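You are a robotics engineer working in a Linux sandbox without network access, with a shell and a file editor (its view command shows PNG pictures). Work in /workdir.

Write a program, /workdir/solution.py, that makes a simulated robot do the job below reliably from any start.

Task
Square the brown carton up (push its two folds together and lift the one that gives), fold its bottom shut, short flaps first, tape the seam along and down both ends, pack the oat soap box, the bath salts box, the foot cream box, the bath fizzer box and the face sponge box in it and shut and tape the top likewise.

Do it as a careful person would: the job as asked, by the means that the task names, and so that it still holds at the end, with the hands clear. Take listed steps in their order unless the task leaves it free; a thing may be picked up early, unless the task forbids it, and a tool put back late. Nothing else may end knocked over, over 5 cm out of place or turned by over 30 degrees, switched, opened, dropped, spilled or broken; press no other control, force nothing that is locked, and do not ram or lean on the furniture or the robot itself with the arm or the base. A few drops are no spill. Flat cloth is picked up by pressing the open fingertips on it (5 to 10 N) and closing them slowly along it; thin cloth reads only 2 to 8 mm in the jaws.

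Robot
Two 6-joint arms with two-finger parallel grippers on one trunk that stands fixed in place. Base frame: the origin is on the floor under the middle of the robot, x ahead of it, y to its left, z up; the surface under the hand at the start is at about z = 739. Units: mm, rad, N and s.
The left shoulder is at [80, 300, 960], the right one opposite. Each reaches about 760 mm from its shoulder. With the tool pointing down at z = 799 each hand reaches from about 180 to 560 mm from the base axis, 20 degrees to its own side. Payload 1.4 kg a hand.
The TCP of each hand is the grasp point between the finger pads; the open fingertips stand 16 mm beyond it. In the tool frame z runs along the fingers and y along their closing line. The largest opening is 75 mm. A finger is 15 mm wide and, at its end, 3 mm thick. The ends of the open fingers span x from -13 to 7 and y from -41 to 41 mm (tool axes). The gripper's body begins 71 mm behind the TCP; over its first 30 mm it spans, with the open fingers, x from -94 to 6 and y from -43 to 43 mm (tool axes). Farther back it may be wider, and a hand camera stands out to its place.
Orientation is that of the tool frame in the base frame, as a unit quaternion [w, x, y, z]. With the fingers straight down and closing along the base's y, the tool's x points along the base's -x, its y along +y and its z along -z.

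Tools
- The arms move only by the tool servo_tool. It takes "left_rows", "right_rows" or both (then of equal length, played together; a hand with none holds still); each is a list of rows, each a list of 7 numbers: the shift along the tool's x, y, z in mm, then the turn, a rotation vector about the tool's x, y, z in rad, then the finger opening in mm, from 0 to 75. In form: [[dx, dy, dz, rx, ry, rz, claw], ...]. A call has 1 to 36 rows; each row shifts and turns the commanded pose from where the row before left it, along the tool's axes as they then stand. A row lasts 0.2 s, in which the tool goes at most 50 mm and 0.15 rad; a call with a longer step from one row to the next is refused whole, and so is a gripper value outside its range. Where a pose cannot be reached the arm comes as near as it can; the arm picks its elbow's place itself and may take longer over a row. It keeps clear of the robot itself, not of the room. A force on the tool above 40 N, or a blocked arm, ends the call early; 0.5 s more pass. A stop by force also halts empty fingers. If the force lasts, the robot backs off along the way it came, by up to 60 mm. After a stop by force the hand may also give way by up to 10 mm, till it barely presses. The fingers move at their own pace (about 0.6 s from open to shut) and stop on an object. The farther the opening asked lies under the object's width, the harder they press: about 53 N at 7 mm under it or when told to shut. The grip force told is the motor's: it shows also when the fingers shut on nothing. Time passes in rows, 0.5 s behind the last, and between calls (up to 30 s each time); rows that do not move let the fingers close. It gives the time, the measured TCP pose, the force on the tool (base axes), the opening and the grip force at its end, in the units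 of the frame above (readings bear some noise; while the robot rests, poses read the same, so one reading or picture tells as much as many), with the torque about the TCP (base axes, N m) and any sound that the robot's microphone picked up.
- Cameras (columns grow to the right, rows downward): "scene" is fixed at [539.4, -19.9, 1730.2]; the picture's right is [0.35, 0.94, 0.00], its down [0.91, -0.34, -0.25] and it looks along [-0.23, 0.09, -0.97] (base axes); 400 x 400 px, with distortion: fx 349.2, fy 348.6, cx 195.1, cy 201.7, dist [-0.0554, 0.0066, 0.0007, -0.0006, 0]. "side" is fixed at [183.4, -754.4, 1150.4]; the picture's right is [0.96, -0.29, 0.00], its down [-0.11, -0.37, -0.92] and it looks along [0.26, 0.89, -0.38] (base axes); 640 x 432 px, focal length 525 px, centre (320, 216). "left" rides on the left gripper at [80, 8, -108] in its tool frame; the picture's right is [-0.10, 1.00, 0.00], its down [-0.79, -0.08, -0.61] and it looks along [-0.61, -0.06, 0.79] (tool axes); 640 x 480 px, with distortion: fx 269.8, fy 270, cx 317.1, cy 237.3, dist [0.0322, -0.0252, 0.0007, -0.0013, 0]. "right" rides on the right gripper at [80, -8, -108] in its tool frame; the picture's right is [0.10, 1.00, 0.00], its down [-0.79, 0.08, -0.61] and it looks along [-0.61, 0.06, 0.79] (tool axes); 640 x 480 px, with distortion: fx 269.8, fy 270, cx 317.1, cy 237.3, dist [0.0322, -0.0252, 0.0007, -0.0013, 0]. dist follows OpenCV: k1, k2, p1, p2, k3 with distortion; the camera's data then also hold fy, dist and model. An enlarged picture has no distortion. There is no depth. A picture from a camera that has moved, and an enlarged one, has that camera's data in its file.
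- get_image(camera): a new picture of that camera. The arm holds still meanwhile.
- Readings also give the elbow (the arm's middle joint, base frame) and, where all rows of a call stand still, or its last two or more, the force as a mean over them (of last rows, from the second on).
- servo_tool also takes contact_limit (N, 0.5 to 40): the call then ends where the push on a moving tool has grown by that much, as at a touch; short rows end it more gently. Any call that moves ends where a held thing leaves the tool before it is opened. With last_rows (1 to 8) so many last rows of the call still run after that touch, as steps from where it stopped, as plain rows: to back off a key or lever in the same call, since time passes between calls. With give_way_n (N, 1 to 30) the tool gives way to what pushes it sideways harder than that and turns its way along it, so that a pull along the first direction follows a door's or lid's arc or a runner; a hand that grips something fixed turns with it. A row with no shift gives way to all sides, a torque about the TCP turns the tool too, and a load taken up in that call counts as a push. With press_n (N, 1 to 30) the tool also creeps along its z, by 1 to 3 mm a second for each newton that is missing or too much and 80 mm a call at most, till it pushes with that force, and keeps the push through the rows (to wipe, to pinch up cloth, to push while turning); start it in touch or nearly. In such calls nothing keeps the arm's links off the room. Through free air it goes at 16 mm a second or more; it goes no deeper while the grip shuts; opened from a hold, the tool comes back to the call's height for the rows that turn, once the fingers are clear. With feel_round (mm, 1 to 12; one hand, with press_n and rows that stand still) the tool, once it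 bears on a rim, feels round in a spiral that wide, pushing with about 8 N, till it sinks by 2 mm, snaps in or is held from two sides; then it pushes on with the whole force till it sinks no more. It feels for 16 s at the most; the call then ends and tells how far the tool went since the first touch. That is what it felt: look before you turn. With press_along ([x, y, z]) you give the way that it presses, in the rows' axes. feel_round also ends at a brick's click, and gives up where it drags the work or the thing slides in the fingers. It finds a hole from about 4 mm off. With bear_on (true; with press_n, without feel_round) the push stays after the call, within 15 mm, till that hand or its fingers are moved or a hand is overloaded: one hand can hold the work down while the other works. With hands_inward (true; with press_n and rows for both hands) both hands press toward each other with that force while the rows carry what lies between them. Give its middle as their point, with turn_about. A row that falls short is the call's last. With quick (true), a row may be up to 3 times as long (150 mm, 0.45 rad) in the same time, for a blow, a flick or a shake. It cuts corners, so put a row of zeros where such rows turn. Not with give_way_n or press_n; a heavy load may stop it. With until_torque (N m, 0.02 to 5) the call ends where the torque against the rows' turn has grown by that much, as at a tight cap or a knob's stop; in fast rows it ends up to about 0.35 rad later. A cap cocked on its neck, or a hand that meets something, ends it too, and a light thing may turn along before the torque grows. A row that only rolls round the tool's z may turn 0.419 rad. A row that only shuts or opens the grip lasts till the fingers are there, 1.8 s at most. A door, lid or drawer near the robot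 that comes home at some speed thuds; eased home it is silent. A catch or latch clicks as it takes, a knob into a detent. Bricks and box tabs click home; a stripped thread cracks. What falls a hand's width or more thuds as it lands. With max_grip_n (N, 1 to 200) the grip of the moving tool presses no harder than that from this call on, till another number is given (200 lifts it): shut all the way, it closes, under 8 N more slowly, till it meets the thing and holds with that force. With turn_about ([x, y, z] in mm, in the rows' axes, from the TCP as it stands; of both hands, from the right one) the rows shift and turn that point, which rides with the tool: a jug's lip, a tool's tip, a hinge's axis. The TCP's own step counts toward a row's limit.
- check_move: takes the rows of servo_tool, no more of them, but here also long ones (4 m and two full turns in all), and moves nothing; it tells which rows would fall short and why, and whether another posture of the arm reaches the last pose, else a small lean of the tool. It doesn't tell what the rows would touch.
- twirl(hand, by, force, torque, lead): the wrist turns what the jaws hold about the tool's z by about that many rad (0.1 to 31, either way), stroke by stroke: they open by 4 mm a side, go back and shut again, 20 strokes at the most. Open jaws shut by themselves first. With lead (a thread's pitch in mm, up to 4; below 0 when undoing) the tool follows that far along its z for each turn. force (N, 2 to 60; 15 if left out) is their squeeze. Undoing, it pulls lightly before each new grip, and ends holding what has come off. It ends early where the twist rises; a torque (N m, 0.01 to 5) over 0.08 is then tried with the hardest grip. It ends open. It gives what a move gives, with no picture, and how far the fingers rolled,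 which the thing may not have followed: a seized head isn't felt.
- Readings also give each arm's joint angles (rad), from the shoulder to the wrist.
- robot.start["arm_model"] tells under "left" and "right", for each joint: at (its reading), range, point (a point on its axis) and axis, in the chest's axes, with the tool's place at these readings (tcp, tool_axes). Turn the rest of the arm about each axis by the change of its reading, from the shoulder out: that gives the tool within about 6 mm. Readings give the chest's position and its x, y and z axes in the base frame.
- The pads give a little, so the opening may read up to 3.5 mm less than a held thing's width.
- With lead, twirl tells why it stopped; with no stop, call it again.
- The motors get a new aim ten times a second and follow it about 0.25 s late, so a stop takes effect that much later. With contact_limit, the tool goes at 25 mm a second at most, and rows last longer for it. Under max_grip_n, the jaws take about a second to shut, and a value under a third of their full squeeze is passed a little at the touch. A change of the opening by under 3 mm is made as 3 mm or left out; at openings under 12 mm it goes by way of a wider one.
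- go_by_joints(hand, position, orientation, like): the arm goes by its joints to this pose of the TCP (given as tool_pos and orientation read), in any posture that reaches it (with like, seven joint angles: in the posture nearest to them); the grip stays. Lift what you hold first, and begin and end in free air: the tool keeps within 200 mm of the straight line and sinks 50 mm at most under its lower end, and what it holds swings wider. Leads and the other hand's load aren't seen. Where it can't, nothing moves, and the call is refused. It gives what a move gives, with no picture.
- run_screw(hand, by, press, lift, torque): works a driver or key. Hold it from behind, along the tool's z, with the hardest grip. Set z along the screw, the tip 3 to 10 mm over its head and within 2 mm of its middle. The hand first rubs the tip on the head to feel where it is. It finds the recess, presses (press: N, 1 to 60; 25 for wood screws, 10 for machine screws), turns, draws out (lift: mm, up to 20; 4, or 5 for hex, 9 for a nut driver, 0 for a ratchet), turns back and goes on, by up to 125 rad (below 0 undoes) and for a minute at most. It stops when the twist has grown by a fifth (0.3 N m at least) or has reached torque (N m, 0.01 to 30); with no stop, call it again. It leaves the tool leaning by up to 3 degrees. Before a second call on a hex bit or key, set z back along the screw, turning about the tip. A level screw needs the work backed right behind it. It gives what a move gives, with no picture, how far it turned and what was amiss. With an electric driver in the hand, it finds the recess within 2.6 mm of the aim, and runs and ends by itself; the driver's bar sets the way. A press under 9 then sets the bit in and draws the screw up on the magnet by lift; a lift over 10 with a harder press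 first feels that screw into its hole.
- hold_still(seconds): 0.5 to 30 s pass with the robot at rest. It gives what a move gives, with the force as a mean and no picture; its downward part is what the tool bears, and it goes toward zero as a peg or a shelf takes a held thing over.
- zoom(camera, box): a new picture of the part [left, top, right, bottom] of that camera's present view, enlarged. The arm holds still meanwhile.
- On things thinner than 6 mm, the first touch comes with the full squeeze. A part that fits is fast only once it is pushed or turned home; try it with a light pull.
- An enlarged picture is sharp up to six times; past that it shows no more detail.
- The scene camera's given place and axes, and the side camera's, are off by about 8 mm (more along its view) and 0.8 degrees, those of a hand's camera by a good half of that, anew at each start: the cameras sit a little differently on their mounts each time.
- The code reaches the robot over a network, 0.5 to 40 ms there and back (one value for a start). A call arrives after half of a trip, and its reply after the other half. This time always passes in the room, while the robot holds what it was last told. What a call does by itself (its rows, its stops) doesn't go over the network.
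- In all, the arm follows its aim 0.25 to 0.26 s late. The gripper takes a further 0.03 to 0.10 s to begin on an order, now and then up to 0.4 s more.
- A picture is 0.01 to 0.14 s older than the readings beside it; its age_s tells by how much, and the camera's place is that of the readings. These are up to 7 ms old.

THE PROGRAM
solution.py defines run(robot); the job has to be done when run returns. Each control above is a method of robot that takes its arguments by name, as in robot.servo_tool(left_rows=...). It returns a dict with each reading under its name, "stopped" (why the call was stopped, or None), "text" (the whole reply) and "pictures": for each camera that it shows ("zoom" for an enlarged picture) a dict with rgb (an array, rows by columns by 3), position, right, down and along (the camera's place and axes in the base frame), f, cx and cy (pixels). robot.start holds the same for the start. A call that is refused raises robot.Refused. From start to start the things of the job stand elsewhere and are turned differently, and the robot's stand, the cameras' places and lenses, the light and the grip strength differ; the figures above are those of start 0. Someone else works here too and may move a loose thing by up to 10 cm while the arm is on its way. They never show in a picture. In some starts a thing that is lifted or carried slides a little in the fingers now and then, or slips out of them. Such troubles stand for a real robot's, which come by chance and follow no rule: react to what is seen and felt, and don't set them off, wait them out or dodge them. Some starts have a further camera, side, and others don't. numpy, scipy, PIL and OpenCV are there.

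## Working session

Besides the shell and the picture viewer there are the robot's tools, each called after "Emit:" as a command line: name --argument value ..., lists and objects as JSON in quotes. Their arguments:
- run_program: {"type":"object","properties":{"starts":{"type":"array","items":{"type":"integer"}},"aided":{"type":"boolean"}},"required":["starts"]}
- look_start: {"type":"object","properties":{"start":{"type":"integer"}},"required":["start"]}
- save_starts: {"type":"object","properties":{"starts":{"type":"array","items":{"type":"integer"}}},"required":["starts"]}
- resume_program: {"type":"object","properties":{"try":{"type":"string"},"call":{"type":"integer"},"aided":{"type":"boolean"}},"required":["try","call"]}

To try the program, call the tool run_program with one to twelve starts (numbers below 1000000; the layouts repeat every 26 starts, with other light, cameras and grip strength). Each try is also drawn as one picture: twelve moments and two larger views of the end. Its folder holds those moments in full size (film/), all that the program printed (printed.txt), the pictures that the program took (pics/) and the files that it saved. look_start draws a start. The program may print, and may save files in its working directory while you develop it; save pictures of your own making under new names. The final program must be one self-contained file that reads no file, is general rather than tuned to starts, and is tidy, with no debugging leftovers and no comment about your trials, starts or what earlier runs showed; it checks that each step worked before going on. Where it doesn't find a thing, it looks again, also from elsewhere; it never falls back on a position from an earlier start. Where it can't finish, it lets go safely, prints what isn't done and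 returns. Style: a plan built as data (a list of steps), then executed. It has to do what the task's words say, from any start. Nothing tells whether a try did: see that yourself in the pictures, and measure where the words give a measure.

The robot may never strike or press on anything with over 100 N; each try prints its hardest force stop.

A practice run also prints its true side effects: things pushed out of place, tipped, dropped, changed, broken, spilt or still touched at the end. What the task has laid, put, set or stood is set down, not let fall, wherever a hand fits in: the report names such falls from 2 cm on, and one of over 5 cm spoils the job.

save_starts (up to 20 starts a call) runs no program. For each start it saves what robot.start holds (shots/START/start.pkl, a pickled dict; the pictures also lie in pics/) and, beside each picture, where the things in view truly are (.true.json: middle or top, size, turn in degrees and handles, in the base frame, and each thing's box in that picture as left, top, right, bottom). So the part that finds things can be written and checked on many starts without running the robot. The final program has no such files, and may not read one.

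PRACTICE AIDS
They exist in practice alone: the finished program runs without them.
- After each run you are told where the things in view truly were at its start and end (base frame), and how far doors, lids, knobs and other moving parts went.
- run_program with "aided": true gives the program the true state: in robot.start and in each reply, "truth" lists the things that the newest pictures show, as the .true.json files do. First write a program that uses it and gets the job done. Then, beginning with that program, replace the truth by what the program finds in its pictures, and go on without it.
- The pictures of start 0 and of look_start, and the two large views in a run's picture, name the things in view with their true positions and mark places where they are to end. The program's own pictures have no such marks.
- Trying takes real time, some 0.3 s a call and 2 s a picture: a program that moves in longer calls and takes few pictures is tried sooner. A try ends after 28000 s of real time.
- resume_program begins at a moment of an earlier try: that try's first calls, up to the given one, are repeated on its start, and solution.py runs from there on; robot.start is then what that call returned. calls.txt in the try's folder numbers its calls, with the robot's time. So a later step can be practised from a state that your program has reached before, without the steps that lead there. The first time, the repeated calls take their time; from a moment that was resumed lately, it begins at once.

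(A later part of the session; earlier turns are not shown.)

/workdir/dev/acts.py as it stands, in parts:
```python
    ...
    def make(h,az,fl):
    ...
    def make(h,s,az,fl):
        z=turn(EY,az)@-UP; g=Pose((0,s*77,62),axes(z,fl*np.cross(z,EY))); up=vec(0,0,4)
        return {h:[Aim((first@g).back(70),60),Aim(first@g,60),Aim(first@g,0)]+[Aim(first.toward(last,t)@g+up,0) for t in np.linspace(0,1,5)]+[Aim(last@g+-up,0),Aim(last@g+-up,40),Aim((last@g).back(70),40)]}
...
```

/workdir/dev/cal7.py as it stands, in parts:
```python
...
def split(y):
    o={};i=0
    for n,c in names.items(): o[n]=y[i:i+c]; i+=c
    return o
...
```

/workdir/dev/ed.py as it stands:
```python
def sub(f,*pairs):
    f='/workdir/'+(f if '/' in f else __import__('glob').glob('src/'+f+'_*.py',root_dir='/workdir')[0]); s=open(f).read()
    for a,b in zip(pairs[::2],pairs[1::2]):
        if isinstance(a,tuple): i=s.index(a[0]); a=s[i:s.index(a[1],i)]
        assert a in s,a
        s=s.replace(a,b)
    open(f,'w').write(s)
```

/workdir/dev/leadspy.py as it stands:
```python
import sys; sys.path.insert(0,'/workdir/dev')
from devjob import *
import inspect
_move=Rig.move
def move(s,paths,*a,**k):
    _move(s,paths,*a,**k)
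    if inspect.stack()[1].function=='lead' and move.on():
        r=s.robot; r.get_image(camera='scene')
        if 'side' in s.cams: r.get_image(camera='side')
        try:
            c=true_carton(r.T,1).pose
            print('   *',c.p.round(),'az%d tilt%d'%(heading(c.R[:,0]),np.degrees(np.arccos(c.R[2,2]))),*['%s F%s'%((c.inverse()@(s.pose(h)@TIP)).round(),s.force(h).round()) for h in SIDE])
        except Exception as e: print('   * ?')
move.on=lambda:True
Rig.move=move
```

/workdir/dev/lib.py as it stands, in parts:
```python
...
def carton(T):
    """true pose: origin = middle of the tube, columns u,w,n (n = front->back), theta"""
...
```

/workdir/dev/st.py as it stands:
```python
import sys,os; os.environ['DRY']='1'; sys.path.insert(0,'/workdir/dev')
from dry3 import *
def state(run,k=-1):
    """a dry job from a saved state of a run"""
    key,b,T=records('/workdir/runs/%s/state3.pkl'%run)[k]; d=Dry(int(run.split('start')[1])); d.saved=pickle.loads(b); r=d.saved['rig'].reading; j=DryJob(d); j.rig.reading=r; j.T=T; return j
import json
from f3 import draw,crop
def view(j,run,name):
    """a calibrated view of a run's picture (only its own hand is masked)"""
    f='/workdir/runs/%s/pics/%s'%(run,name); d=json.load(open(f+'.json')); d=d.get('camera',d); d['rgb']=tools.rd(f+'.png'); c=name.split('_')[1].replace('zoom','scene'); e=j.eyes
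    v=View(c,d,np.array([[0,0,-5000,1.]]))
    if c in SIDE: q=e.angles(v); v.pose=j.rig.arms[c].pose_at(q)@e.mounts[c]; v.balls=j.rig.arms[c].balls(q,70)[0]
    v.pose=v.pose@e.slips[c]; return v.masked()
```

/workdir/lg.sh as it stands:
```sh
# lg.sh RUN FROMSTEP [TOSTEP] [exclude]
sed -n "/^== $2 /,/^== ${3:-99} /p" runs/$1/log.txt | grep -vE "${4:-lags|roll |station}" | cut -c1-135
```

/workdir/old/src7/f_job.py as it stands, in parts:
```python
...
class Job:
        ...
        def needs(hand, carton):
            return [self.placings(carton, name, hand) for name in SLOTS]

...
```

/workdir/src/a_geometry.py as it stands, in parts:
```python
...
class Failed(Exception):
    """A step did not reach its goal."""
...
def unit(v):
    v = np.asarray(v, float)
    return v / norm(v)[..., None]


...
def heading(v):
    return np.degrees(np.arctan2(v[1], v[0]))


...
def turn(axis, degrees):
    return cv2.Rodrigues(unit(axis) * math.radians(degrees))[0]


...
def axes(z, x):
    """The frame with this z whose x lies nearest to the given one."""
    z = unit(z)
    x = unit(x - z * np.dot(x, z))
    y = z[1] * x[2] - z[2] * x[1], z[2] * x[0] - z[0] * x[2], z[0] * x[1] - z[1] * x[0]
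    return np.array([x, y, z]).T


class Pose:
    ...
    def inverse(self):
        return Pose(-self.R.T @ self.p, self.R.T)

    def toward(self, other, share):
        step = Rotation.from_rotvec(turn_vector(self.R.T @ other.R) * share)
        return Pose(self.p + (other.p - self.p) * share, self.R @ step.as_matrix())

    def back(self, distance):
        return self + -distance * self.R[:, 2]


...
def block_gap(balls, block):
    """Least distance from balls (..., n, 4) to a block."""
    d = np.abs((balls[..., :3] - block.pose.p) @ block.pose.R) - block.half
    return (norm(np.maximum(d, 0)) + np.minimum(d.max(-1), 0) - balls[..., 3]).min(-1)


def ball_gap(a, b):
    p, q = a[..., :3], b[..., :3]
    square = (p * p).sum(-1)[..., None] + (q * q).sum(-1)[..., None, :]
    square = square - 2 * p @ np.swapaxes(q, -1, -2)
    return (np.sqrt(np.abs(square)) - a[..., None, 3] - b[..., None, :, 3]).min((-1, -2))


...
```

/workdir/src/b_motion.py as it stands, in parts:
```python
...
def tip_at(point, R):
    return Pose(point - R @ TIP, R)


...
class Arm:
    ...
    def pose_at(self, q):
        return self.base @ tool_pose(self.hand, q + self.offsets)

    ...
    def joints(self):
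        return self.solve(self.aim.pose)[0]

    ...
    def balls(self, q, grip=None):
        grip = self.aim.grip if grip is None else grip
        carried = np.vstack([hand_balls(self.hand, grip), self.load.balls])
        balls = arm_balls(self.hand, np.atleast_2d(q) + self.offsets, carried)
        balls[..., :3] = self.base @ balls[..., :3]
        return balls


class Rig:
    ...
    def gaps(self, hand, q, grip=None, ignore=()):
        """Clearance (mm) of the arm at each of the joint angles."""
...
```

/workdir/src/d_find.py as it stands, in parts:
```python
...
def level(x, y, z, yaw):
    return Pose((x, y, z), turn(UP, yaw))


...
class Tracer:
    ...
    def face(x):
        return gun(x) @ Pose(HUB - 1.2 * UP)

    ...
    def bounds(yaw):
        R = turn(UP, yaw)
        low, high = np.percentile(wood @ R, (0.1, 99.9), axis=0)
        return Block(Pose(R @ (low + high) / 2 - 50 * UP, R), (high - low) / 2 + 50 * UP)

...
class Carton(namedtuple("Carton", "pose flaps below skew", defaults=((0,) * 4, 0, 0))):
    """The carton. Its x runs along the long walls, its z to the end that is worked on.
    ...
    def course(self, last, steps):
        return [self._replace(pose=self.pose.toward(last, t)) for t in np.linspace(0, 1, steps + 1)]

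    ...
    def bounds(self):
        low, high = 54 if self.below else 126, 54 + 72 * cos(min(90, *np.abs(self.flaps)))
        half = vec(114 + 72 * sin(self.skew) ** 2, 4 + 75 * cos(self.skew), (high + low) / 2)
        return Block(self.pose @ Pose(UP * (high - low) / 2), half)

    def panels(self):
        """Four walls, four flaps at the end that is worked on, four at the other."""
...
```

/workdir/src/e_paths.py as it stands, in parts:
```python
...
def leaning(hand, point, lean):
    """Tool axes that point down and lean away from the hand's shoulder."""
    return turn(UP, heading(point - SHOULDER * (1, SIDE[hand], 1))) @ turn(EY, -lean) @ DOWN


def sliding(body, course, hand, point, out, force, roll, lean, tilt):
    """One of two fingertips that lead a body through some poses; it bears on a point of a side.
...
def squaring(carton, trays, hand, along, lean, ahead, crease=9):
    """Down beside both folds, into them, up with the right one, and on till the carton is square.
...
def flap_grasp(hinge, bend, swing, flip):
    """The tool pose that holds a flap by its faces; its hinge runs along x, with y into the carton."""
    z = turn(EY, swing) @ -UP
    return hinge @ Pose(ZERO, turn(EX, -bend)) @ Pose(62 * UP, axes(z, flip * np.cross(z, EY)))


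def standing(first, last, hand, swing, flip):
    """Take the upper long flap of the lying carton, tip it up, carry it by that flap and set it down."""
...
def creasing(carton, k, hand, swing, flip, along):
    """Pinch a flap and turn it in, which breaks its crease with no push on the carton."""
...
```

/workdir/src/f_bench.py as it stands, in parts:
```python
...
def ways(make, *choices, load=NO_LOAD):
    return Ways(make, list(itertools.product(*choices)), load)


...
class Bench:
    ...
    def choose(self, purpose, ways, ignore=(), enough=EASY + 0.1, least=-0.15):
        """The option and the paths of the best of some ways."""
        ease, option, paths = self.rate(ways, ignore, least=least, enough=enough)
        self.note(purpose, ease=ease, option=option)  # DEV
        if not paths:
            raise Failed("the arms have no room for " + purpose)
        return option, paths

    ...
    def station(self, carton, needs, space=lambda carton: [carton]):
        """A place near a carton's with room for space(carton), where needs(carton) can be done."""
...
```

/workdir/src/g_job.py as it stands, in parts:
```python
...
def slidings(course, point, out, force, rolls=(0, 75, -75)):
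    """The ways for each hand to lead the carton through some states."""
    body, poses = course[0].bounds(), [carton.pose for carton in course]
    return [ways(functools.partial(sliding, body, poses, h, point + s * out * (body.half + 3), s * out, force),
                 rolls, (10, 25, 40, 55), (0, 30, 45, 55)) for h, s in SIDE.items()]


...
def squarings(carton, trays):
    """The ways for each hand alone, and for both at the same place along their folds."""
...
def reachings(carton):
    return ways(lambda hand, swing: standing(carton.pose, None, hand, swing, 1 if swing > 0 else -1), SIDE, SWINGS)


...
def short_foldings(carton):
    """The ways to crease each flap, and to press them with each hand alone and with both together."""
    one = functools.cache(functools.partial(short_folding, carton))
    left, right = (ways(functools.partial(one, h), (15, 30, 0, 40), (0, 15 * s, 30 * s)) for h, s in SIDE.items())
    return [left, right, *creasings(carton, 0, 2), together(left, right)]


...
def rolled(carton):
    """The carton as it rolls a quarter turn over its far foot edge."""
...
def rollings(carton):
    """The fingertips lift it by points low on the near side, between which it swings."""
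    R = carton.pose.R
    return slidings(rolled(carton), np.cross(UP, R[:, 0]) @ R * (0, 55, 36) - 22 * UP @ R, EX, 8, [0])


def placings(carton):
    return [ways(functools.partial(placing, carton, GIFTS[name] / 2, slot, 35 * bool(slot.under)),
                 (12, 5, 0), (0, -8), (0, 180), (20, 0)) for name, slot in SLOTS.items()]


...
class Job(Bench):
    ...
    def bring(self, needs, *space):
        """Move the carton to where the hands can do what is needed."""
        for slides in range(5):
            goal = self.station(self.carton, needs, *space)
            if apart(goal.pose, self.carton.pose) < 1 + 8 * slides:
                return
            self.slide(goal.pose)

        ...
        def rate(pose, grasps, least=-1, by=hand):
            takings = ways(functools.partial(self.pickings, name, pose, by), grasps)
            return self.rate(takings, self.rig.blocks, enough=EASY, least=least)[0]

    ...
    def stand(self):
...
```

```bash
cd /workdir; sed -n '/^class Carton/,/^def bare_spots/p' src/d_find.py
```

```text
class Carton(namedtuple("Carton", "pose flaps below skew", defaults=((0,) * 4, 0, 0))):
    """The carton. Its x runs along the long walls, its z to the end that is worked on.

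    The flaps there go round from +x (short, long, short, long), in degrees inward;
    below is the angle of those at the other end, and skew how far it is from square.
    """

    @property
    def top(self):
        return self.pose @ Pose(51 * UP)

    @property
    def flat(self):
        """The pose that the lying carton would have if it were pressed flat."""
        return self.pose @ lying(Pose(), 90 - self.skew).pose.inverse()

    @property
    def is_flat(self):
        return self.skew == 90

    @property
    def is_upright(self):
        return self.pose.R[2, 2] > 0.9

    @property
    def is_shut(self):
        return min(self.flaps[1::2]) > 80

    def at(self, pose):
        """The carton at a pose; once it has stood, it takes the end to the robot's left for its +x."""
        if pose.R[1, 0] > 0 or not (self.below or self.is_upright):
            return self._replace(pose=pose)
        return self._replace(pose=pose @ level(0, 0, 0, 180), flaps=self.flaps[2:] + self.flaps[:2])

    def moved(self, move):
        """The carton shifted along x and y, and turned."""
        return self._replace(pose=Pose(self.pose.p + (*move[:2], 0), turn(UP, move[2]) @ self.pose.R))

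    def course(self, last, steps):
        return [self._replace(pose=self.pose.toward(last, t)) for t in np.linspace(0, 1, steps + 1)]

    def bent(self, k, angle):
        return self._replace(flaps=(*self.flaps[:k], angle, *self.flaps[k + 1:]))

    def bounds(self):
        low, high = 54 if self.below else 126, 54 + 72 * cos(min(90, *np.abs(self.flaps)))
        half = vec(114 + 72 * sin(self.skew) ** 2, 4 + 75 * cos(self.skew), (high + low) / 2)
        return Block(self.pose @ Pose(UP * (high - low) / 2), half)

    def panels(self):
        """Four walls, four flaps at the end that is worked on, four at the other."""
        short = turn(UP, -self.skew)
        sides = [Pose(112 * EX, short), level(*short @ EY * 77, 90)]
        sides = [self.pose @ level(0, 0, 0, yaw) @ side for yaw in (0, 180) for side in sides]
        halves = [vec(0, 77, 47), vec(0, 112, 51)] * 2
        panels = list(map(Block, sides, halves))
        for s, angles in ((1, self.flaps), (-1, [self.below] * 4)):
            for side, half, angle in zip(sides, halves, angles):
                hinge = side @ Pose(s * half[2] * UP, turn(EY, -s * angle))
                panels.append(Block(hinge @ Pose(s * 37.5 * UP), vec(0, half[1] - 3, 37.5)))
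        return panels


def lying(flat, angle):
    """The flat carton, opened till its short walls stand at an angle."""
    return Carton(flat @ Pose((75 * cos(angle) - 75, 0, 72 * sin(angle)), axes(-EY, -EX)), skew=90 - angle)


def find_carton(tracer, guess, reach):
    """The carton that fits best near a guess, and how clearly its edges show.

    A wide search allows for more skew, and for a foot that rests on something.
    """
    def merit(carton):
        return (tracer.support(carton.panels()) - 0.3).sum()

    def flap_merit(k, angle):
        panels = carton.bent(k, angle).panels()
        pose, half = panels[4 + k]
        return tracer.cut_edge(Block(pose @ Pose(half * UP), half * EY), panels) - abs(angle - guess.flaps[k]) / 40

    def refined(carton, tilt=0):
        def changed(x):
            pose = Pose(carton.pose.p + x[:3], Rotation.from_rotvec(np.radians(x[3:6])).as_matrix() @ carton.pose.R)
            return Carton(pose, tuple(carton.flaps + x[7:]), carton.below, carton.skew + x[6])
        return changed(tracer.refine(lambda x: changed(x).panels(), [8, 8, 2 * tilt, tilt, tilt, 5, 3] + 4 * [0 if carton.is_shut else 3]))

    wide = reach > NEAR
    yaws = range(-(reach // 12) * 4, reach // 3 + 1, 4)
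    if guess.is_flat:
        pose, support = tracer.locate(flat_shape, guess.flat, reach, yaws, 8)
        return lying(pose, 0), min(support + 0.03, tracer.support(flat_shape(pose), [1, 2]).mean() + 0.08)

    def searched(rough, *span):
        poses = tracer.search(lambda pose: rough._replace(pose=pose).panels(), rough.pose, *span)
        return [rough._replace(pose=pose) for pose in poses]

    carton = max(map(refined, searched(guess, reach, yaws, 8)), key=merit)
    if guess.is_upright and not guess.below and guess.flaps[1] < 30:
        skewed = [searched(carton._replace(skew=skew), 32, (-2, 2), 4, 1)[0] for skew in range(-21, 29, 7)]
        carton = max(carton, refined(max(skewed, key=merit)), key=merit)
    if guess.is_upright and not guess.is_shut:
        for k in (1, 3, 0, 2)[:4 if max(guess.flaps[1::2]) < 30 else 2]:
            angles = carton.flaps[k], *range(-21, 64 if k % 2 else 94, 3)
            carton = carton.bent(k, max(angles, key=functools.partial(flap_merit, k)))
        carton = refined(carton)
    return carton, tracer.support((refined(carton, 3) if wide else carton).panels()).mean()


def bare_spots(views, carton):
```

```bash
cd /workdir && for f in runs/089*/log.txt runs/091*/log.txt; do sed -n '/^== 1 /,/^== 2 /p' $f | grep -A3 "^  slide" | grep -E "slide|saw" | cut -c1-100 | sed "s|^|${f:5:11}|"; done | head -30; grep -h "saw carton" runs/091_start{30,32}/log.txt | awk 'NR==1' | cut -c1-60;  grep -m1 "saw carton" runs/091_start32/log.txt | cut -c1-60
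```

```text
089_start0/  slide 0.17 (425,-82/91 ([25. -3.  0.] [115.   0.   0.] ((0 10 0) (0 10 0)))) 
089_start0/   saw carton 421,-83 az89 sk90.0 f0,0,0,0 q67 | err 3,0,0 a0.1 sk88.0 f0,0,0,0
089_start0/  slide 0.23 (436,-82/89 ([25. -3.  0.] [115.   0.   0.] ((0 10 0) (0 10 0)))) 
089_start0/   saw carton 422,-83 az89 sk90.0 f0,0,0,0 q65 | err 2,-1,0 a-0.2 sk88.0 f0,0,0,0
089_start14  slide 0.23 (449,-124/102 ([25. -3.  0.] [115.   0.   0.] ((0 25 0) (0 10 0)))) 
089_start14   saw carton 444,-133 az99 sk90.0 f0,0,0,0 q68 | err 1,1,1 a-0.3 sk88.0 f0,-99,0,0
089_start14  slide 0.20 (459,-112/99 ([25. -3.  0.] [115.   0.   0.] ((0 25 0) (0 10 0)))) 
089_start14   saw carton 451,-122 az100 sk90.0 f0,0,0,0 q67 | err 0,3,1 a0.5 sk88.0 f0,-99,0,0
089_start17  slide 0.24 (482,75/113 ([25. -3.  0.] [115.   0.   0.] ((0 10 0) (75 40 0)))) 
089_start17   saw carton 491,76 az114 sk90.0 f0,0,0,0 q70 | err 1,3,3 a0.3 sk88.0 f0,0,0,0
089_start19  slide 0.28 (469,93/121 ([25. -3.  0.] [115.   0.   0.] ((0 10 0) (0 40 0)))) 
089_start19   saw carton 472,94 az125 sk90.0 f0,0,0,0 q67 | err 0,0,0 a-1.3 sk88.0 f0,0,0,0
089_start2/  slide 0.28 (494,-151/90 ([25. -3.  0.] [115.   0.   0.] ((0 25 0) (0 10 0)))) 
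089_start2/   saw carton 488,-159 az91 sk90.0 f0,0,0,0 q73 | err 2,-2,1 a0.2 sk88.0 f0,0,0,0
089_start20  slide 0.28 (472,-198/69 ([25. -3.  0.] [115.   0.   0.] ((75 40 0) (0 10 0)))) 
089_start20   saw carton 462,-200 az65 sk90.0 f0,0,0,0 q64 | err 1,2,2 a-0.1 sk88.0 f0,0,0,0
089_start20  slide 0.28 (446,-169/97 ([25. -3.  0.] [115.   0.   0.] ((75 40 0) (0 10 0)))) 
089_start20   saw carton 449,-170 az93 sk90.0 f0,0,0,0 q67 | err -1,5,0 a0.3 sk88.0 f0,0,0,0
089_start21  slide 0.28 (444,-159/66 ([25. -3.  0.] [115.   0.   0.] ((0 40 0) (0 10 0)))) 
089_start21   saw carton 440,-167 az67 sk90.0 f0,0,0,0 q65 | err -2,-4,1 a0.4 sk88.0 f0,0,0,0
089_start23  slide 0.25 (515,175/113 ([25. -3. 35.] [115.   0.   0.] ((0 10 0) (75 40 0)))) 
089_start23   saw carton 523,176 az113 sk90.0 f0,0,0,0 q63 | err 3,1,-2 a-1.0 sk88.0 f0,0,0,0
089_start5/  slide 0.28 (476,-3/78 ([25. -3.  0.] [115.   0.   0.] ((0 25 0) (0 25 0)))) 
089_start5/   saw carton 483,-10 az82 sk90.0 f0,0,0,0 q68 | err -2,-2,3 a0.5 sk88.0 f0,0,0,0
089_start5/  slide 0.28 (467,-9/78 ([25. -3.  0.] [115.   0.   0.] ((0 25 0) (0 10 0)))) 
089_start5/   saw carton 481,-9 az81 sk90.0 f0,0,0,0 q69 | err -1,-1,3 a0.6 sk88.0 f0,0,0,0
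089_start5/  slide 0.28 (465,-9/77 ([25. -3.  0.] [115.   0.   0.] ((0 25 0) (0 10 0)))) 
089_start5/   saw carton 479,-9 az80 sk90.0 f0,0,0,0 q69 | err -1,-1,3 a0.7 sk88.0 f0,0,0,0
089_start7/  slide 0.28 (425,-66/73 ([25. -3.  0.] [115.   0.   0.] ((0 10 0) (0 10 0)))) 
089_start7/   saw carton 415,-65 az69 sk90.0 f0,0,0,0 q67 | err 2,1,3 a-0.7 sk88.0 f0,0,0,0
   saw carton 322,-156 az85 sk90.0 f0,0,0,0 q66 | err 27,100
   saw carton 310,-220 az50 sk90.0 f0,0,0,0 q65 | err -1,-1,
```

```bash
cd /workdir && cat > /tmp/s2.py <<'E'
import numpy as np,collections
G=collections.defaultdict(list)
for l in open('/tmp/sl.txt'):
    w=l.split()
    if w[0]!='s' or w[2]=='4': continue
    N=[np.array(list(map(int,x.split(',')))) for x in w[3:5]]
    r=sorted(abs(n[1])/n[2] for n in N); f=lambda x:0 if x<.5 else 1 if x<.8 else 2 if x<1.05 else 3
    G[f(r[0]),f(r[1]),int(w[2])>10].append((int(w[6]),int(w[8]),abs((int(w[9])+90)%180-90)))
for k in sorted(G): a=np.array(G[k]); print(k,len(a),'tang',a[:,0].mean().round(),'err med/max',np.median(a[:,1]),a[:,1].max(),'rot',np.median(a[:,2]),a[:,2].max())
E
python3 /tmp/s2.py
```

```text
(0, 0, False) 6 tang 79.0 err med/max 101.5 125 rot 10.0 19
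(0, 1, False) 17 tang 72.0 err med/max 52.0 351 rot 5.0 87
(0, 1, True) 6 tang 36.0 err med/max 19.5 29 rot 5.5 7
(0, 2, False) 19 tang 42.0 err med/max 3.0 12 rot 1.0 3
(0, 2, True) 20 tang 25.0 err med/max 11.0 63 rot 6.0 26
(0, 3, False) 52 tang 37.0 err med/max 5.0 560 rot 2.0 87
(0, 3, True) 54 tang 13.0 err med/max 7.5 16 rot 4.0 9
(1, 1, False) 2 tang 130.0 err med/max 7.0 11 rot 1.0 1
(1, 2, False) 7 tang 31.0 err med/max 2.0 9 rot 1.0 4
(1, 2, True) 3 tang 25.0 err med/max 4.0 10 rot 4.0 7
(1, 3, False) 63 tang 44.0 err med/max 7.0 33 rot 3.0 9
(1, 3, True) 17 tang 13.0 err med/max 8.0 23 rot 4.0 10
(2, 2, False) 7 tang 34.0 err med/max 6.0 17 rot 1.0 3
(2, 2, True) 2 tang 18.0 err med/max 4.5 6 rot 3.5 4
(2, 3, False) 19 tang 80.0 err med/max 4.0 10 rot 1.0 4
(2, 3, True) 4 tang 27.0 err med/max 2.0 5 rot 1.5 2
(3, 3, False) 37 tang 46.0 err med/max 2.0 4 rot 1.0 3
(3, 3, True) 6 tang 43.0 err med/max 3.0 9 rot 2.0 5
```

```bash
cd /workdir && python3 - <<'E'
import sys; sys.path.insert(0,'dev')
from ed import sub
sub('e',('def sliding(','def squaring('),'''def sliding(body, course, hand, point, out, force, lean, tilt, roll):
    """One of two fingertips that lead a body through some poses; it bears on a point of a face.

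    The fingers are tilted toward that face, and rolled from where their flat side would meet it.
    """
    def aim(at, gap, lift, push):
        normal, R = at.R @ out, leaning(hand, at @ point, lean)
        if tilt:
            R = axes(-normal, np.cross(normal, R[:, 2])) @ turn(EX, 90 - tilt)
        near = [body._replace(pose=at @ course[0].inverse() @ body.pose)]
        return Aim(tip_at(at @ point + gap * normal + lift * UP, R @ turn(UP, roll)), 0, -push * normal, near)

    first = [aim(course[0], *step) for step in ((30, 50, 0), (12, 0, 0), (5, 0, 0), (0, 0, 2))]
    last = [aim(course[-1], *step) for step in ((12, 0, 0), (30, 50, 0))]
    return {hand: first + [aim(at, 0, 0, force) for at in course] + last}


''',('def standing(','def creasing('),'''def standing(carton, last, hand, swing, flip):
    """Take the upper long flap of the lying carton, tip it up, carry it by that flap and set it down."""
    first, foot = carton.pose, carton.foot

    def aim(pose, bend, grip, weight=0):
        return Aim(flap_grasp(pose @ Pose((0, -77, 51)), bend, swing, flip), grip, weight * UP)

    def tipped(angle):
        return first @ Pose((0, 79, -foot), turn(EX, angle)) @ Pose((0, -79, foot))

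    before = aim(first + -15 * UP, -22, 70)._replace(near=Carton(first + -15 * UP, (0, 0, 0, -22)).panels()[4:8])
    path = [Aim(before.pose + first.R @ (0, -17, 42), 70), before]
    if last:
        path += [aim(first, -22, 20), aim(tipped(10), -12, 12), aim(tipped(16), -6, 0, 1), aim(tipped(22), 0, 0, 1)]
        for t in (0.25, 0.5, 0.75, 1):
            pose = tipped(22).toward(last, t)
            lowest = pose.p[2] - np.abs(pose.R[2]) @ (114, 79, foot)
            path.append(aim(pose + (last.p[2] - foot + 32 - lowest) * UP, 0, 0, 1.5))
        path += [aim(last, 0, 0), Aim(aim(last, 0, 0).pose.back(55), 40)]
    return {hand: path}


''')
sub('d','''    @property
    def flat(self):''','''    @property
    def foot(self):
        """How far it reaches from its middle to the end that is not worked on."""
        return 53 if self.below else 126

    @property
    def flat(self):''','low, high = 54 if self.below else 126, 54','low, high = self.foot, 54')
sub('g',('def slidings(','def squarings('),'''def slidings(course, point, out, force):
    """The ways for each hand to lead the carton through some states."""
    body, poses = course[0].bounds(), [carton.pose for carton in course]
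    return [Ways(functools.partial(sliding, body, poses, h, point + s * out * (body.half + 3), s * out, force), BEARINGS)
            for h, s in SIDE.items()]


def draggings(course, point, out, force):
    """The ways for each hand to drag the flat carton by its upper face."""
    body, poses = course[0].bounds(), [carton.pose for carton in course]
    return [ways(functools.partial(sliding, body, poses, h, point + s * out, -EY, force),
                 (10, 25, 40), [0], (0, 75, -75)) for h, s in SIDE.items()]


''','GUN_GRASPS = ','''# A fingertip holds on an upright wall with its flat side, but not with its end.
BEARINGS = [(lean, tilt, roll + flip) for tilt, roll in ((36, 0), (31, 33), (31, -33), (25, 50), (25, -50))
            for lean in (25, 45, 5, 65) for flip in (0, 180)]
GUN_GRASPS = ''','standing(carton.pose, None,','standing(carton, None,',
('''    R = carton.pose.R
    return slidings(rolled''','def placings'),'''    R, course = carton.pose.R, rolled(carton)
    return slidings(course, np.cross(UP, R[:, 0]) @ R * (0, 48, 36) - 14 * UP @ R, EX, 8)


''',('    def stand(self):','        (hand, *_), paths = self.choose("standing'),'''    def stand(self, needs=short_foldings):
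        """Stand the lying carton at a place where the hands can do what is needed next."""
        if self.carton.is_upright:
            return
        if self.rate(reachings(self.carton), enough=0)[0] < 0:
            self.bring(lambda carton: [reachings(carton)])
        first = self.carton

        def standings(last):
            return ways(functools.partial(standing, first, last.pose), SIDE, SWINGS, (1, -1))

        upright = first._replace(pose=level(*first.pose.p[:2], self.height + first.foot, heading(first.pose.R[:, 0])))
        last = self.station(upright, lambda carton: [*needs(carton), standings(carton)])
''',('        while not self.carton.is_upright:','            first, last = rolled'),'''        while not self.carton.is_upright and self.carton.pose.R[2, 1] > -0.9:
            self.bring(lambda carton: [*rollings(carton), reachings(rolled(carton)[-1])], lambda carton: rolled(carton)[::6])
''','''                raise Failed("the carton has not rolled over")
''','''                raise Failed("the carton has not rolled over")
        self.stand(lambda carton: [*short_foldings(carton), *placings(carton)])
''')
E
cat > /tmp/t.py <<'E'
import sys; sys.path.insert(0,'/workdir/dev')
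from st import *
j=state('091_start38',7); c=Carton(j.carton.pose @ Pose(ZERO, turn(EX, 180)), below=90)
W=slidings([c,c],ZERO,EX,6)
for o in BEARINGS[::7]:
    a=W[0].make(*o)['left'][4]; print(o,(unit(a.force)@a.pose.R).round(2),a.pose.R[:,2])
E
python3 /tmp/t.py; sed -i 's/^for n in map.*//' /dev/null; cat > dev/dstep.py <<'E'
"""dstep.py FIRST LAST run run ...: dry run of some steps from saved states"""
import sys; sys.path.insert(0,'/workdir/dev')
from st import *
for r in sys.argv[3:]:
    print('#####',r); j=state(r,int(sys.argv[1])); j.t0=time.time()
    try: j.do(int(sys.argv[1]),int(sys.argv[2]),tries=1)
    except Stop: pass
E
python3 dev/dstep.py 7 9 091_start38 091_start35 | grep -v lags
```

```text
(25, 36, 0) [0.  0.8 0.6] [ 0.5 -0.3  0.8]
(65, 36, 180) [ 0.  -0.8  0.6] [ 0.6 -0.1  0.8]
(65, 31, 33) [0.5 0.7 0.5] [ 0.6 -0.1  0.8]
(5, 31, 147) [ 0.5 -0.7  0.5] [ 0.4 -0.3  0.9]
(5, 25, 50) [0.7 0.6 0.4] [ 0.3 -0.2  0.9]
(45, 25, 130) [ 0.7 -0.6  0.4] [ 0.4 -0.1  0.9]
##### 091_start38
== 7 turn the carton over (0 s, #1)
  station -0.40 (472 -112 143 0) cpu20
  turning the carton over -0.15 None cpu20
turn the carton over: the arms have no room for turning the carton over
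##### 091_start35
== 7 turn the carton over (0 s, #1)
  station -0.40 (479 -135 150 0) cpu24
  turning the carton over -0.15 None cpu24
turn the carton over: the arms have no room for turning the carton oversed: couldn't edit /dev/null: not a regular file
```

```bash
cd /workdir && sed -i 's/turn(EX, 90 - tilt)/turn(EX, tilt - 90)/' src/e_paths.py && python3 /tmp/t.py | head -2;  python3 dev/dstep.py 7 9 091_start38 091_start35 | grep -v lags
```

```text
(25, 36, 0) [ 0.  -0.8  0.6] [ 0.4 -0.4 -0.8]
(65, 36, 180) [-0.   0.8  0.6] [ 0.3 -0.6 -0.8]
##### 091_start38
== 7 turn the carton over (0 s, #1)
  station 0.05 (322 -112 103 230) cpu10
  slide 0.28 (396,-111/122 [ 0. 82. 10.] ((65 36 0) (5 36 180))) cpu10
  station 0.08 (322 -112 103 115) cpu18
  slide 0.29 (321,-111/102 [117.   0.  10.] ((25 36 0) (45 36 180))) cpu18
  station 0.19 (322 -112 103 0) cpu20
  turning the carton over 0.49 (5 36 0) cpu20
  turning the carton over 0.31 (25 25 230) cpu20
turn the carton over: no free way for the left arm
##### 091_start35
== 7 turn the carton over (0 s, #1)
  station 0.10 (404 -185 77.9 234) cpu3
  slide 0.21 (441,-159/128 [ 0. 82. 10.] ((65 25 -50) (25 36 180))) cpu4
  station 0.14 (427 -210 92.3 124) cpu5
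  slide 0.30 (426,-209/92 [117.   0.  10.] ((25 36 0) (65 25 230))) cpu5
  station 0.25 (427 -210 92.3 0) cpu5
  turning the carton over 0.42 (65 36 0) cpu5
  turning the carton over 0.34 (65 36 180) cpu5
  station -0.09 (376 -102 60.3 338) cpu103
  standing the carton up 0.41 (right -24 -1) cpu103
== 8 bring it within reach (106 s, #67)
  station 0.09 (376 -102 60.3 0) cpu108
```

```bash
cd /workdir && cat > /tmp/t.py <<'E'
import sys; sys.path.insert(0,'/workdir/dev')
from st import *
j=state('091_start38',7)
r0=Rig.route
def route(s,h,goal,grip,ignore):
    try: return r0(s,h,goal,grip,ignore)
    except Failed:
        for q in (s.arms[h].joints(),goal):
            b=s.arms[h].balls(q,grip); o=s.arms[OTHER[h]]
            print(q,s.arms[h].pose_at(q).p,{n:int(block_gap(b,k)[0]) for n,k in [*enumerate(ROBOT_BLOCKS),*s.blocks.items()] if block_gap(b,k)[0]<40},ball_gap(b,o.balls(o.joints())),s.gaps(h,q,grip),[f.lineno for f in traceback.extract_stack() if 'g_job' in f.filename])
        raise
Rig.route=route
try: j.do(7,8,tries=1)
except Stop: pass
E
python3 /tmp/t.py | tail -3
```

```text
[ 2.1 -0.5  2.3  1.1  2.6 -0. ] [ 136.4  115.9 1025.9] {1: 28} [342.5] [28.3] [637, 450, 146, 123]
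[ 0.7 -0.2  2.4  0.3  1.2  1.1] [239.6  30.2 913.6] {'carton': 30} [304.3] [30.6] [637, 450, 146, 123]
turn the carton over: no free way for the left arm
```

```bash
cd /workdir && grep -h -A1 "^== 8" runs/091*/log.txt | grep station | cut -c1-50 | tr '\n' ' '; grep -h "  packing the" runs/091*/log.txt | awk '{print $4,$6}' | sort | uniq -c | awk '{printf "%s %s x%s; ",$2,$3,$1}'; echo; sh lg.sh 091_start27 14 15; sh lg.sh 091_start17 18 19 | head -12
```

```text
  station 0.10 (485 138 92.3 226)    station 0.12 (461 106 78.1 192)    station 0.01 (411 -77.9 60.7 303)    station 0.08 (388 -61.6 56.1 216)    station 0.13 (510 166 90.6 158)    station 0.11 (435 23.5 78.6 211)    station 0.10 (393 -51.1 31 209)    station 0.12 (486 73.3 71.2 192)    station 0.12 (469 73.7 80.1 163)  cream 0.12 x1; cream 0.13 x1; cream 0.14 x1; cream 0.17 x1; cream 0.22 x2; cream 0.23 x1; cream 0.25 x1; cream 0.27 x1; fizzer -0.15 x1; fizzer 0.14 x1; fizzer 0.16 x2; fizzer 0.17 x2; fizzer 0.19 x3; fizzer 0.24 x2; fizzer 0.28 x1; salts 0.14 x1; salts 0.19 x1; salts 0.25 x1; salts 0.27 x1; salts 0.28 x1; salts 0.31 x1; salts 0.32 x1; salts 0.33 x1; salts 0.37 x1; soap 0.13 x1; soap 0.16 x1; soap 0.18 x1; soap 0.21 x1; soap 0.22 x1; soap 0.23 x3; soap 0.24 x2; soap 0.26 x1; sponge 0.06 x1; sponge 0.22 x1; sponge 0.27 x2; sponge 0.28 x1; sponge 0.29 x1; sponge 0.30 x1; sponge 0.32 x1; sponge 0.33 x1; 
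== 14 pack the bath fizzer (1169 s, #613)
  relay 0.25 (0.34 393,265/109 [-0.7  0.  -0.7]) 
   saw bath fizzer box 712,335 az68 | err 5,-1,0 a-0.1
   saw bath fizzer box 712,335 az158 | err 5,-1,0 a-0.1
  grip  ([ 0.  0. -0.] 47.8 23.8) 
  load  (0.6 -0 0.9 0.5) 
  load  (-0 0.2 -0.8 -2) 
   saw bath fizzer box 411,122 az110 | err 22,-146,0 a0.2
  packing the bath fizzer box -0.15 None 
pack the bath fizzer box: the arms have no room for packing the bath fizzer box
  tips [253.7 104.5 -19.3] [-333.2  126.5  168.3] [630, 568]
#631 L e[-5 -2 -3] F[ 1  1 -1] w70 R e[ 1  0 -2] F[ 0  1 -1] w75 c[435  23 793] az-100 w89 th90.0 kb90 fb90 rb90
   saw carton 436,22 az79 sk-0.6 f-1,-1,1,2 q56 | err 1,-1,2 a-179.8 sk0.0 f0,1,0,0
   saw bath fizzer box NOTHING 
   saw bath fizzer box 391,267 az110 | err 2,-1,0 a0.5
  packing the bath fizzer box 0.24 (5 0 0 0 20) 
   saw bath fizzer box 410,127 az108 | err 21,-141,0 a-1.7
pack the bath fizzer box: the bath fizzer box has been moved out of the hand's reach
  tips [231.4  90.5 -20.5] [-331.8  131.1  168.8] [630, 571, 220]
#659 L e[-2 -1 -2] F[-1  0  0] w70 R e[ 0  1 -1] F[ 0  0 -1] w75 c[436  23 794] az-98 w89 th90.0 kb90 fb90 rb90
   saw carton 436,22 az79 sk-0.6 f0,-1,1,2 q56 | err 1,-1,2 a-180.0 sk0.0 f0,1,0,0
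   saw bath fizzer box NOTHING 
   saw bath fizzer box 391,268 az18 | err 2,0,0 a-1.6
  packing the bath fizzer box 0.24 (5 0 180 0 20) 
   saw bath fizzer box 389,269 az110 | err 0,1,0 a0.8
  grip  ([1. 1. 1.] 47.8 24.7) 
  load  (-1.7 -0 1 0.1) 
  load  (0.6 0 0.6 0.7) 
  low  [ 0.  0. -1.] 
  bath fizzer box  0.642 
   saw bath fizzer box 406,26 az79 | err 1,-1,2 a0.5
   in: soap [ -3 -49 -30] 0 salts [ -2  50 -27] 0 cream [ -1  -3 -30] 0 fizzer [  2 -29   6] -89 sponge [-1 37  7] 0
== 15 fold the short top (1287 s, #705)
== 18 put the tape gun (1830 s, #900)
  relay 0.25 (0.205 890,-109/24 [ 0.8  0.  -0.6]) 
   saw tape gun 512,-378 az-114 | err 34,98,-12 a179.3
put the tape gun back: the tape gun has been moved out of the hand's reach
  tips [360.5 -66.3 189.7] [-230.6  236.9  -13.9] [630, 465, 283, 220]
#904 L e[ 1 -1  4] F[ 1  1 -1] w74 R e[ 1  1 -5] F[1 0 0] w60 c[533  51 785] az152 w89 th89.9 kb90 rb90 kt90 rt90
   saw carton 535,55 az151 sk-0.4 f90,90,90,90 q60 | err -2,-10,4 a-20.5 sk-0.1 f90,90,-99,90
   saw tape gun 722,-58 az75
put the tape gun back: the arm has no room for moving the tape gun
  tips [-11.8 131.4 125. ] [ 23.8 338.  132.4] [630, 465, 281]
#921 L e[0 1 2] F[-2  1  0] w74 R e[-1  3 -5] F[ 0 -1 -1] w75 c[533  52 785] az152 w89 th89.9 kb90 lb90 rb90 kt90 ft90 lt90 rt90
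   saw carton 535,55 az151 sk-0.1 f90,90,90,90 q60 | err -2,-9,4 a-20.5 sk-0.1 f90,90,-99,90
```

```bash
cd /workdir && sh lg.sh 091_start32 4 6 "lags|roll " | cut -c1-120 | head -64
```

```text
== 4 fold the short bottom (266 s, #113)
  station 0.23 (423 -152 120 0) 
  creasing a flap 0.41 (right 24 1 0) 
#117 creased R e[-2  1 -7] F[0 1 1] w3 c[ 428 -156  870] az120 w-89 th87.4 lb46 ft1 lt1
   saw carton 430,-157 az120 sk2.6 f24,1,1,1 q60 | err 1,0,0 a0.8 sk2.4 f23,1,1,0
  creasing a flap 0.64 (right -36 -1 0) 
#130 creased R e[-2 -5 -6] F[ 0 -1  1] w3 c[ 428 -157  870] az121 w-89 th90.3 lb23 rb47 ft1
   saw carton 427,-155 az122 sk1.3 f24,1,23,1 q60 | err 1,0,0 a-0.1 sk0.7 f23,1,23,0
  station 0.25 (427 -155 123 0) 
  the short flaps 0.27 ((15 0) (30 -30)) 
#142 in L e[-4  5 -3] F[ 3 -6  3] w0 R e[-5 -6 45] F[-4  6 26] w0 c[ 427 -152  870] az121 w-89 th89.3 fb11 lb145 rb73 lt
   saw carton 423,-146 az122 sk2.9 f84,1,42,0 q59 | err 0,0,0 a0.8 sk2.2 f87,0,42,0
fold the short bottom flaps in: a short flap does not stay down
  tips [247.2  69.3 125.6] [-14.1 223.1  97.4] [630, 418]
#151 L e[0 1 1] F[0 0 1] w75 R e[-3  1 -1] F[0 0 0] w0 c[ 423 -146  870] az121 w-89 th87.8 lb87 rb42 lt1
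   saw carton 423,-146 az122 sk2.9 f85,1,42,0 q60 | err -1,0,0 a0.8 sk2.2 f87,0,42,0
  station 0.19 (423 -146 123 0) 
  station 0.19 (423 -146 123 0) 
  the short flaps 0.27 ((15 0) (30 -30)) 
  >> stopped in row 18 (left hand): the force on the tool passed its limit at 50 N (the readings are from after the stop
fold the short bottom flaps in: stopped in row 18 (left hand): the force on the tool passed its limit at 50 N (the readi
  tips [ 80.2  -6.2 -34.9] [-92.7  11.7 -81.4] [630, 410, 123]
#165 L e[0 0 0] F[ 0 -1  0] w0 R e[0 0 0] F[ 2 -1 -1] w0 c[425 -58 870] az154 w-89 th90.6 lb112 rb41 lt1
   saw carton 420,-53 az153 sk-0.1 f84,-2,41,1 q58 | err 0,1,0 a1.2 sk-0.1 f87,0,41,0
  station 0.13 (420 -153 126 156) 
  slide 0.28 (419,-153/125 [  0. -82. -22.] ((0 55 55) (75 10 30))) 
   saw carton 420,-156 az125 sk2.9 f84,-2,43,1 q63 | err 0,0,0 a-0.4 sk2.6 f87,0,41,0
  station 0.25 (420 -156 125 0) 
  station 0.25 (420 -156 125 0) 
  the short flaps 0.27 ((15 0) (30 -30)) 
#200 in L e[-7  6 -1] F[ 2 -3  7] w0 R e[12 -6  7] F[-5  3  2] w0 c[ 418 -155  870] az124 w-89 th87.6 lb145 rb144 lt1
   saw carton 418,-154 az124 sk2.7 f85,-1,88,1 q63 | err 0,1,0 a0.0 sk2.4 f87,0,88,0
== 5 fold the long bottom (466 s, #210)
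  station 0.10 (448 -134 149 84.1) 
  slide 0.26 (448,-133/148 [  0. -82. -22.] ((0 55 55) (75 10 30))) 
   saw carton 449,-135 az148 sk2.7 f84,-1,88,1 q61 | err -1,2,0 a0.8 sk2.6 f87,0,88,0
  station 0.19 (449 -135 149 0) 
  creasing a flap 0.21 (left -60 -1 0) 
#230 creased L e[-1  4  3] F[0 1 2] w3 R e[-1  1  2] F[0 0 0] w0 c[ 458 -129  874] az150 w-87 th88.4 fb44 lb88 rb88 lt1
   saw carton 455,-130 az150 sk2.4 f85,21,88,0 q61 | err -1,1,0 a0.4 sk2.1 f87,21,87,0
  a long flap 0.43 (0 right ([ 0.   0.7 -0.7] 58 -0.807)) 
#241 long R e[-6  1  0] F[-4 -4 12] w0 c[ 469 -106  869] az151 w-89 th87.4 fb60 lb89 rb87 ft-1 lt1
   saw carton 463,-115 az152 sk2.4 f85,29,88,0 q60 | err -1,1,0 a-0.2 sk2.3 f88,29,87,0
fold the long bottom flaps over them: a long flap has not been folded
  tips [263.  -15.4 135.8] [107.5 187.7 204.3] [630, 435]
#250 L e[-5  2  1] F[ 0  2 -1] w74 R e[-2  0  4] F[0 0 0] w75 c[ 464 -116  870] az152 w-89 th87.7 fb29 lb88 rb87 kt6 lt1
   saw carton 463,-114 az152 sk2.4 f85,29,88,0 q59 | err -1,2,0 a0.6 sk2.3 f88,29,87,0
  station 0.10 (448 -134 148 33) 
  slide 0.28 (447,-134/148 [  0. -82. -22.] ((0 40 30) (0 10 45))) 
   saw carton 458,-139 az153 sk2.6 f86,28,87,1 q62 | err -1,1,0 a0.3 sk2.4 f88,29,87,0
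  station 0.12 (458 -139 146 16) 
  slide 0.28 (457,-138/145 [  0. -82. -22.] ((0 40 30) (0 10 45))) 
   saw carton 466,-144 az150 sk2.9 f86,28,88,1 q62 | err 0,1,0 a1.5 sk2.6 f88,29,87,0
  station 0.12 (466 -134 146 18) 
  slide 0.28 (466,-134/146 [  0. -82. -22.] ((0 40 45) (0 10 45))) 
   saw carton 474,-142 az149 sk2.9 f85,29,88,1 q60 | err 0,1,0 a1.7 sk2.6 f88,29,87,0
  station 0.12 (459 -142 146 23) 
  a long flap 0.42 (0 right ([ 0.   0.7 -0.7] 58 -0.807)) 
#309 long R e[-10   1  -1] F[-1 -1 13] w0 c[ 488 -115  869] az151 w-89 th87.4 fb60 lb89 rb87 ft-2 lt1
   saw carton 484,-123 az152 sk1.8 f84,31,88,0 q61 | err -1,0,0 a-1.2 sk1.6 f87,31,87,0
fold the long bottom flaps over them: a long flap has not been folded
  tips [259.1 -12.8 134.1] [150.3 160.2 201.5] [630, 435]
#318 L e[-2  1 -1] F[0 0 1] w75 R e[-3  1  3] F[1 0 1] w75 c[ 485 -124  870] az153 w-89 th88.4 fb31 lb87 rb87 kt6 lt1
   saw carton 485,-123 az152 sk1.9 f85,31,88,0 q60 | err 0,1,0 a0.1 sk1.6 f87,31,87,0
```

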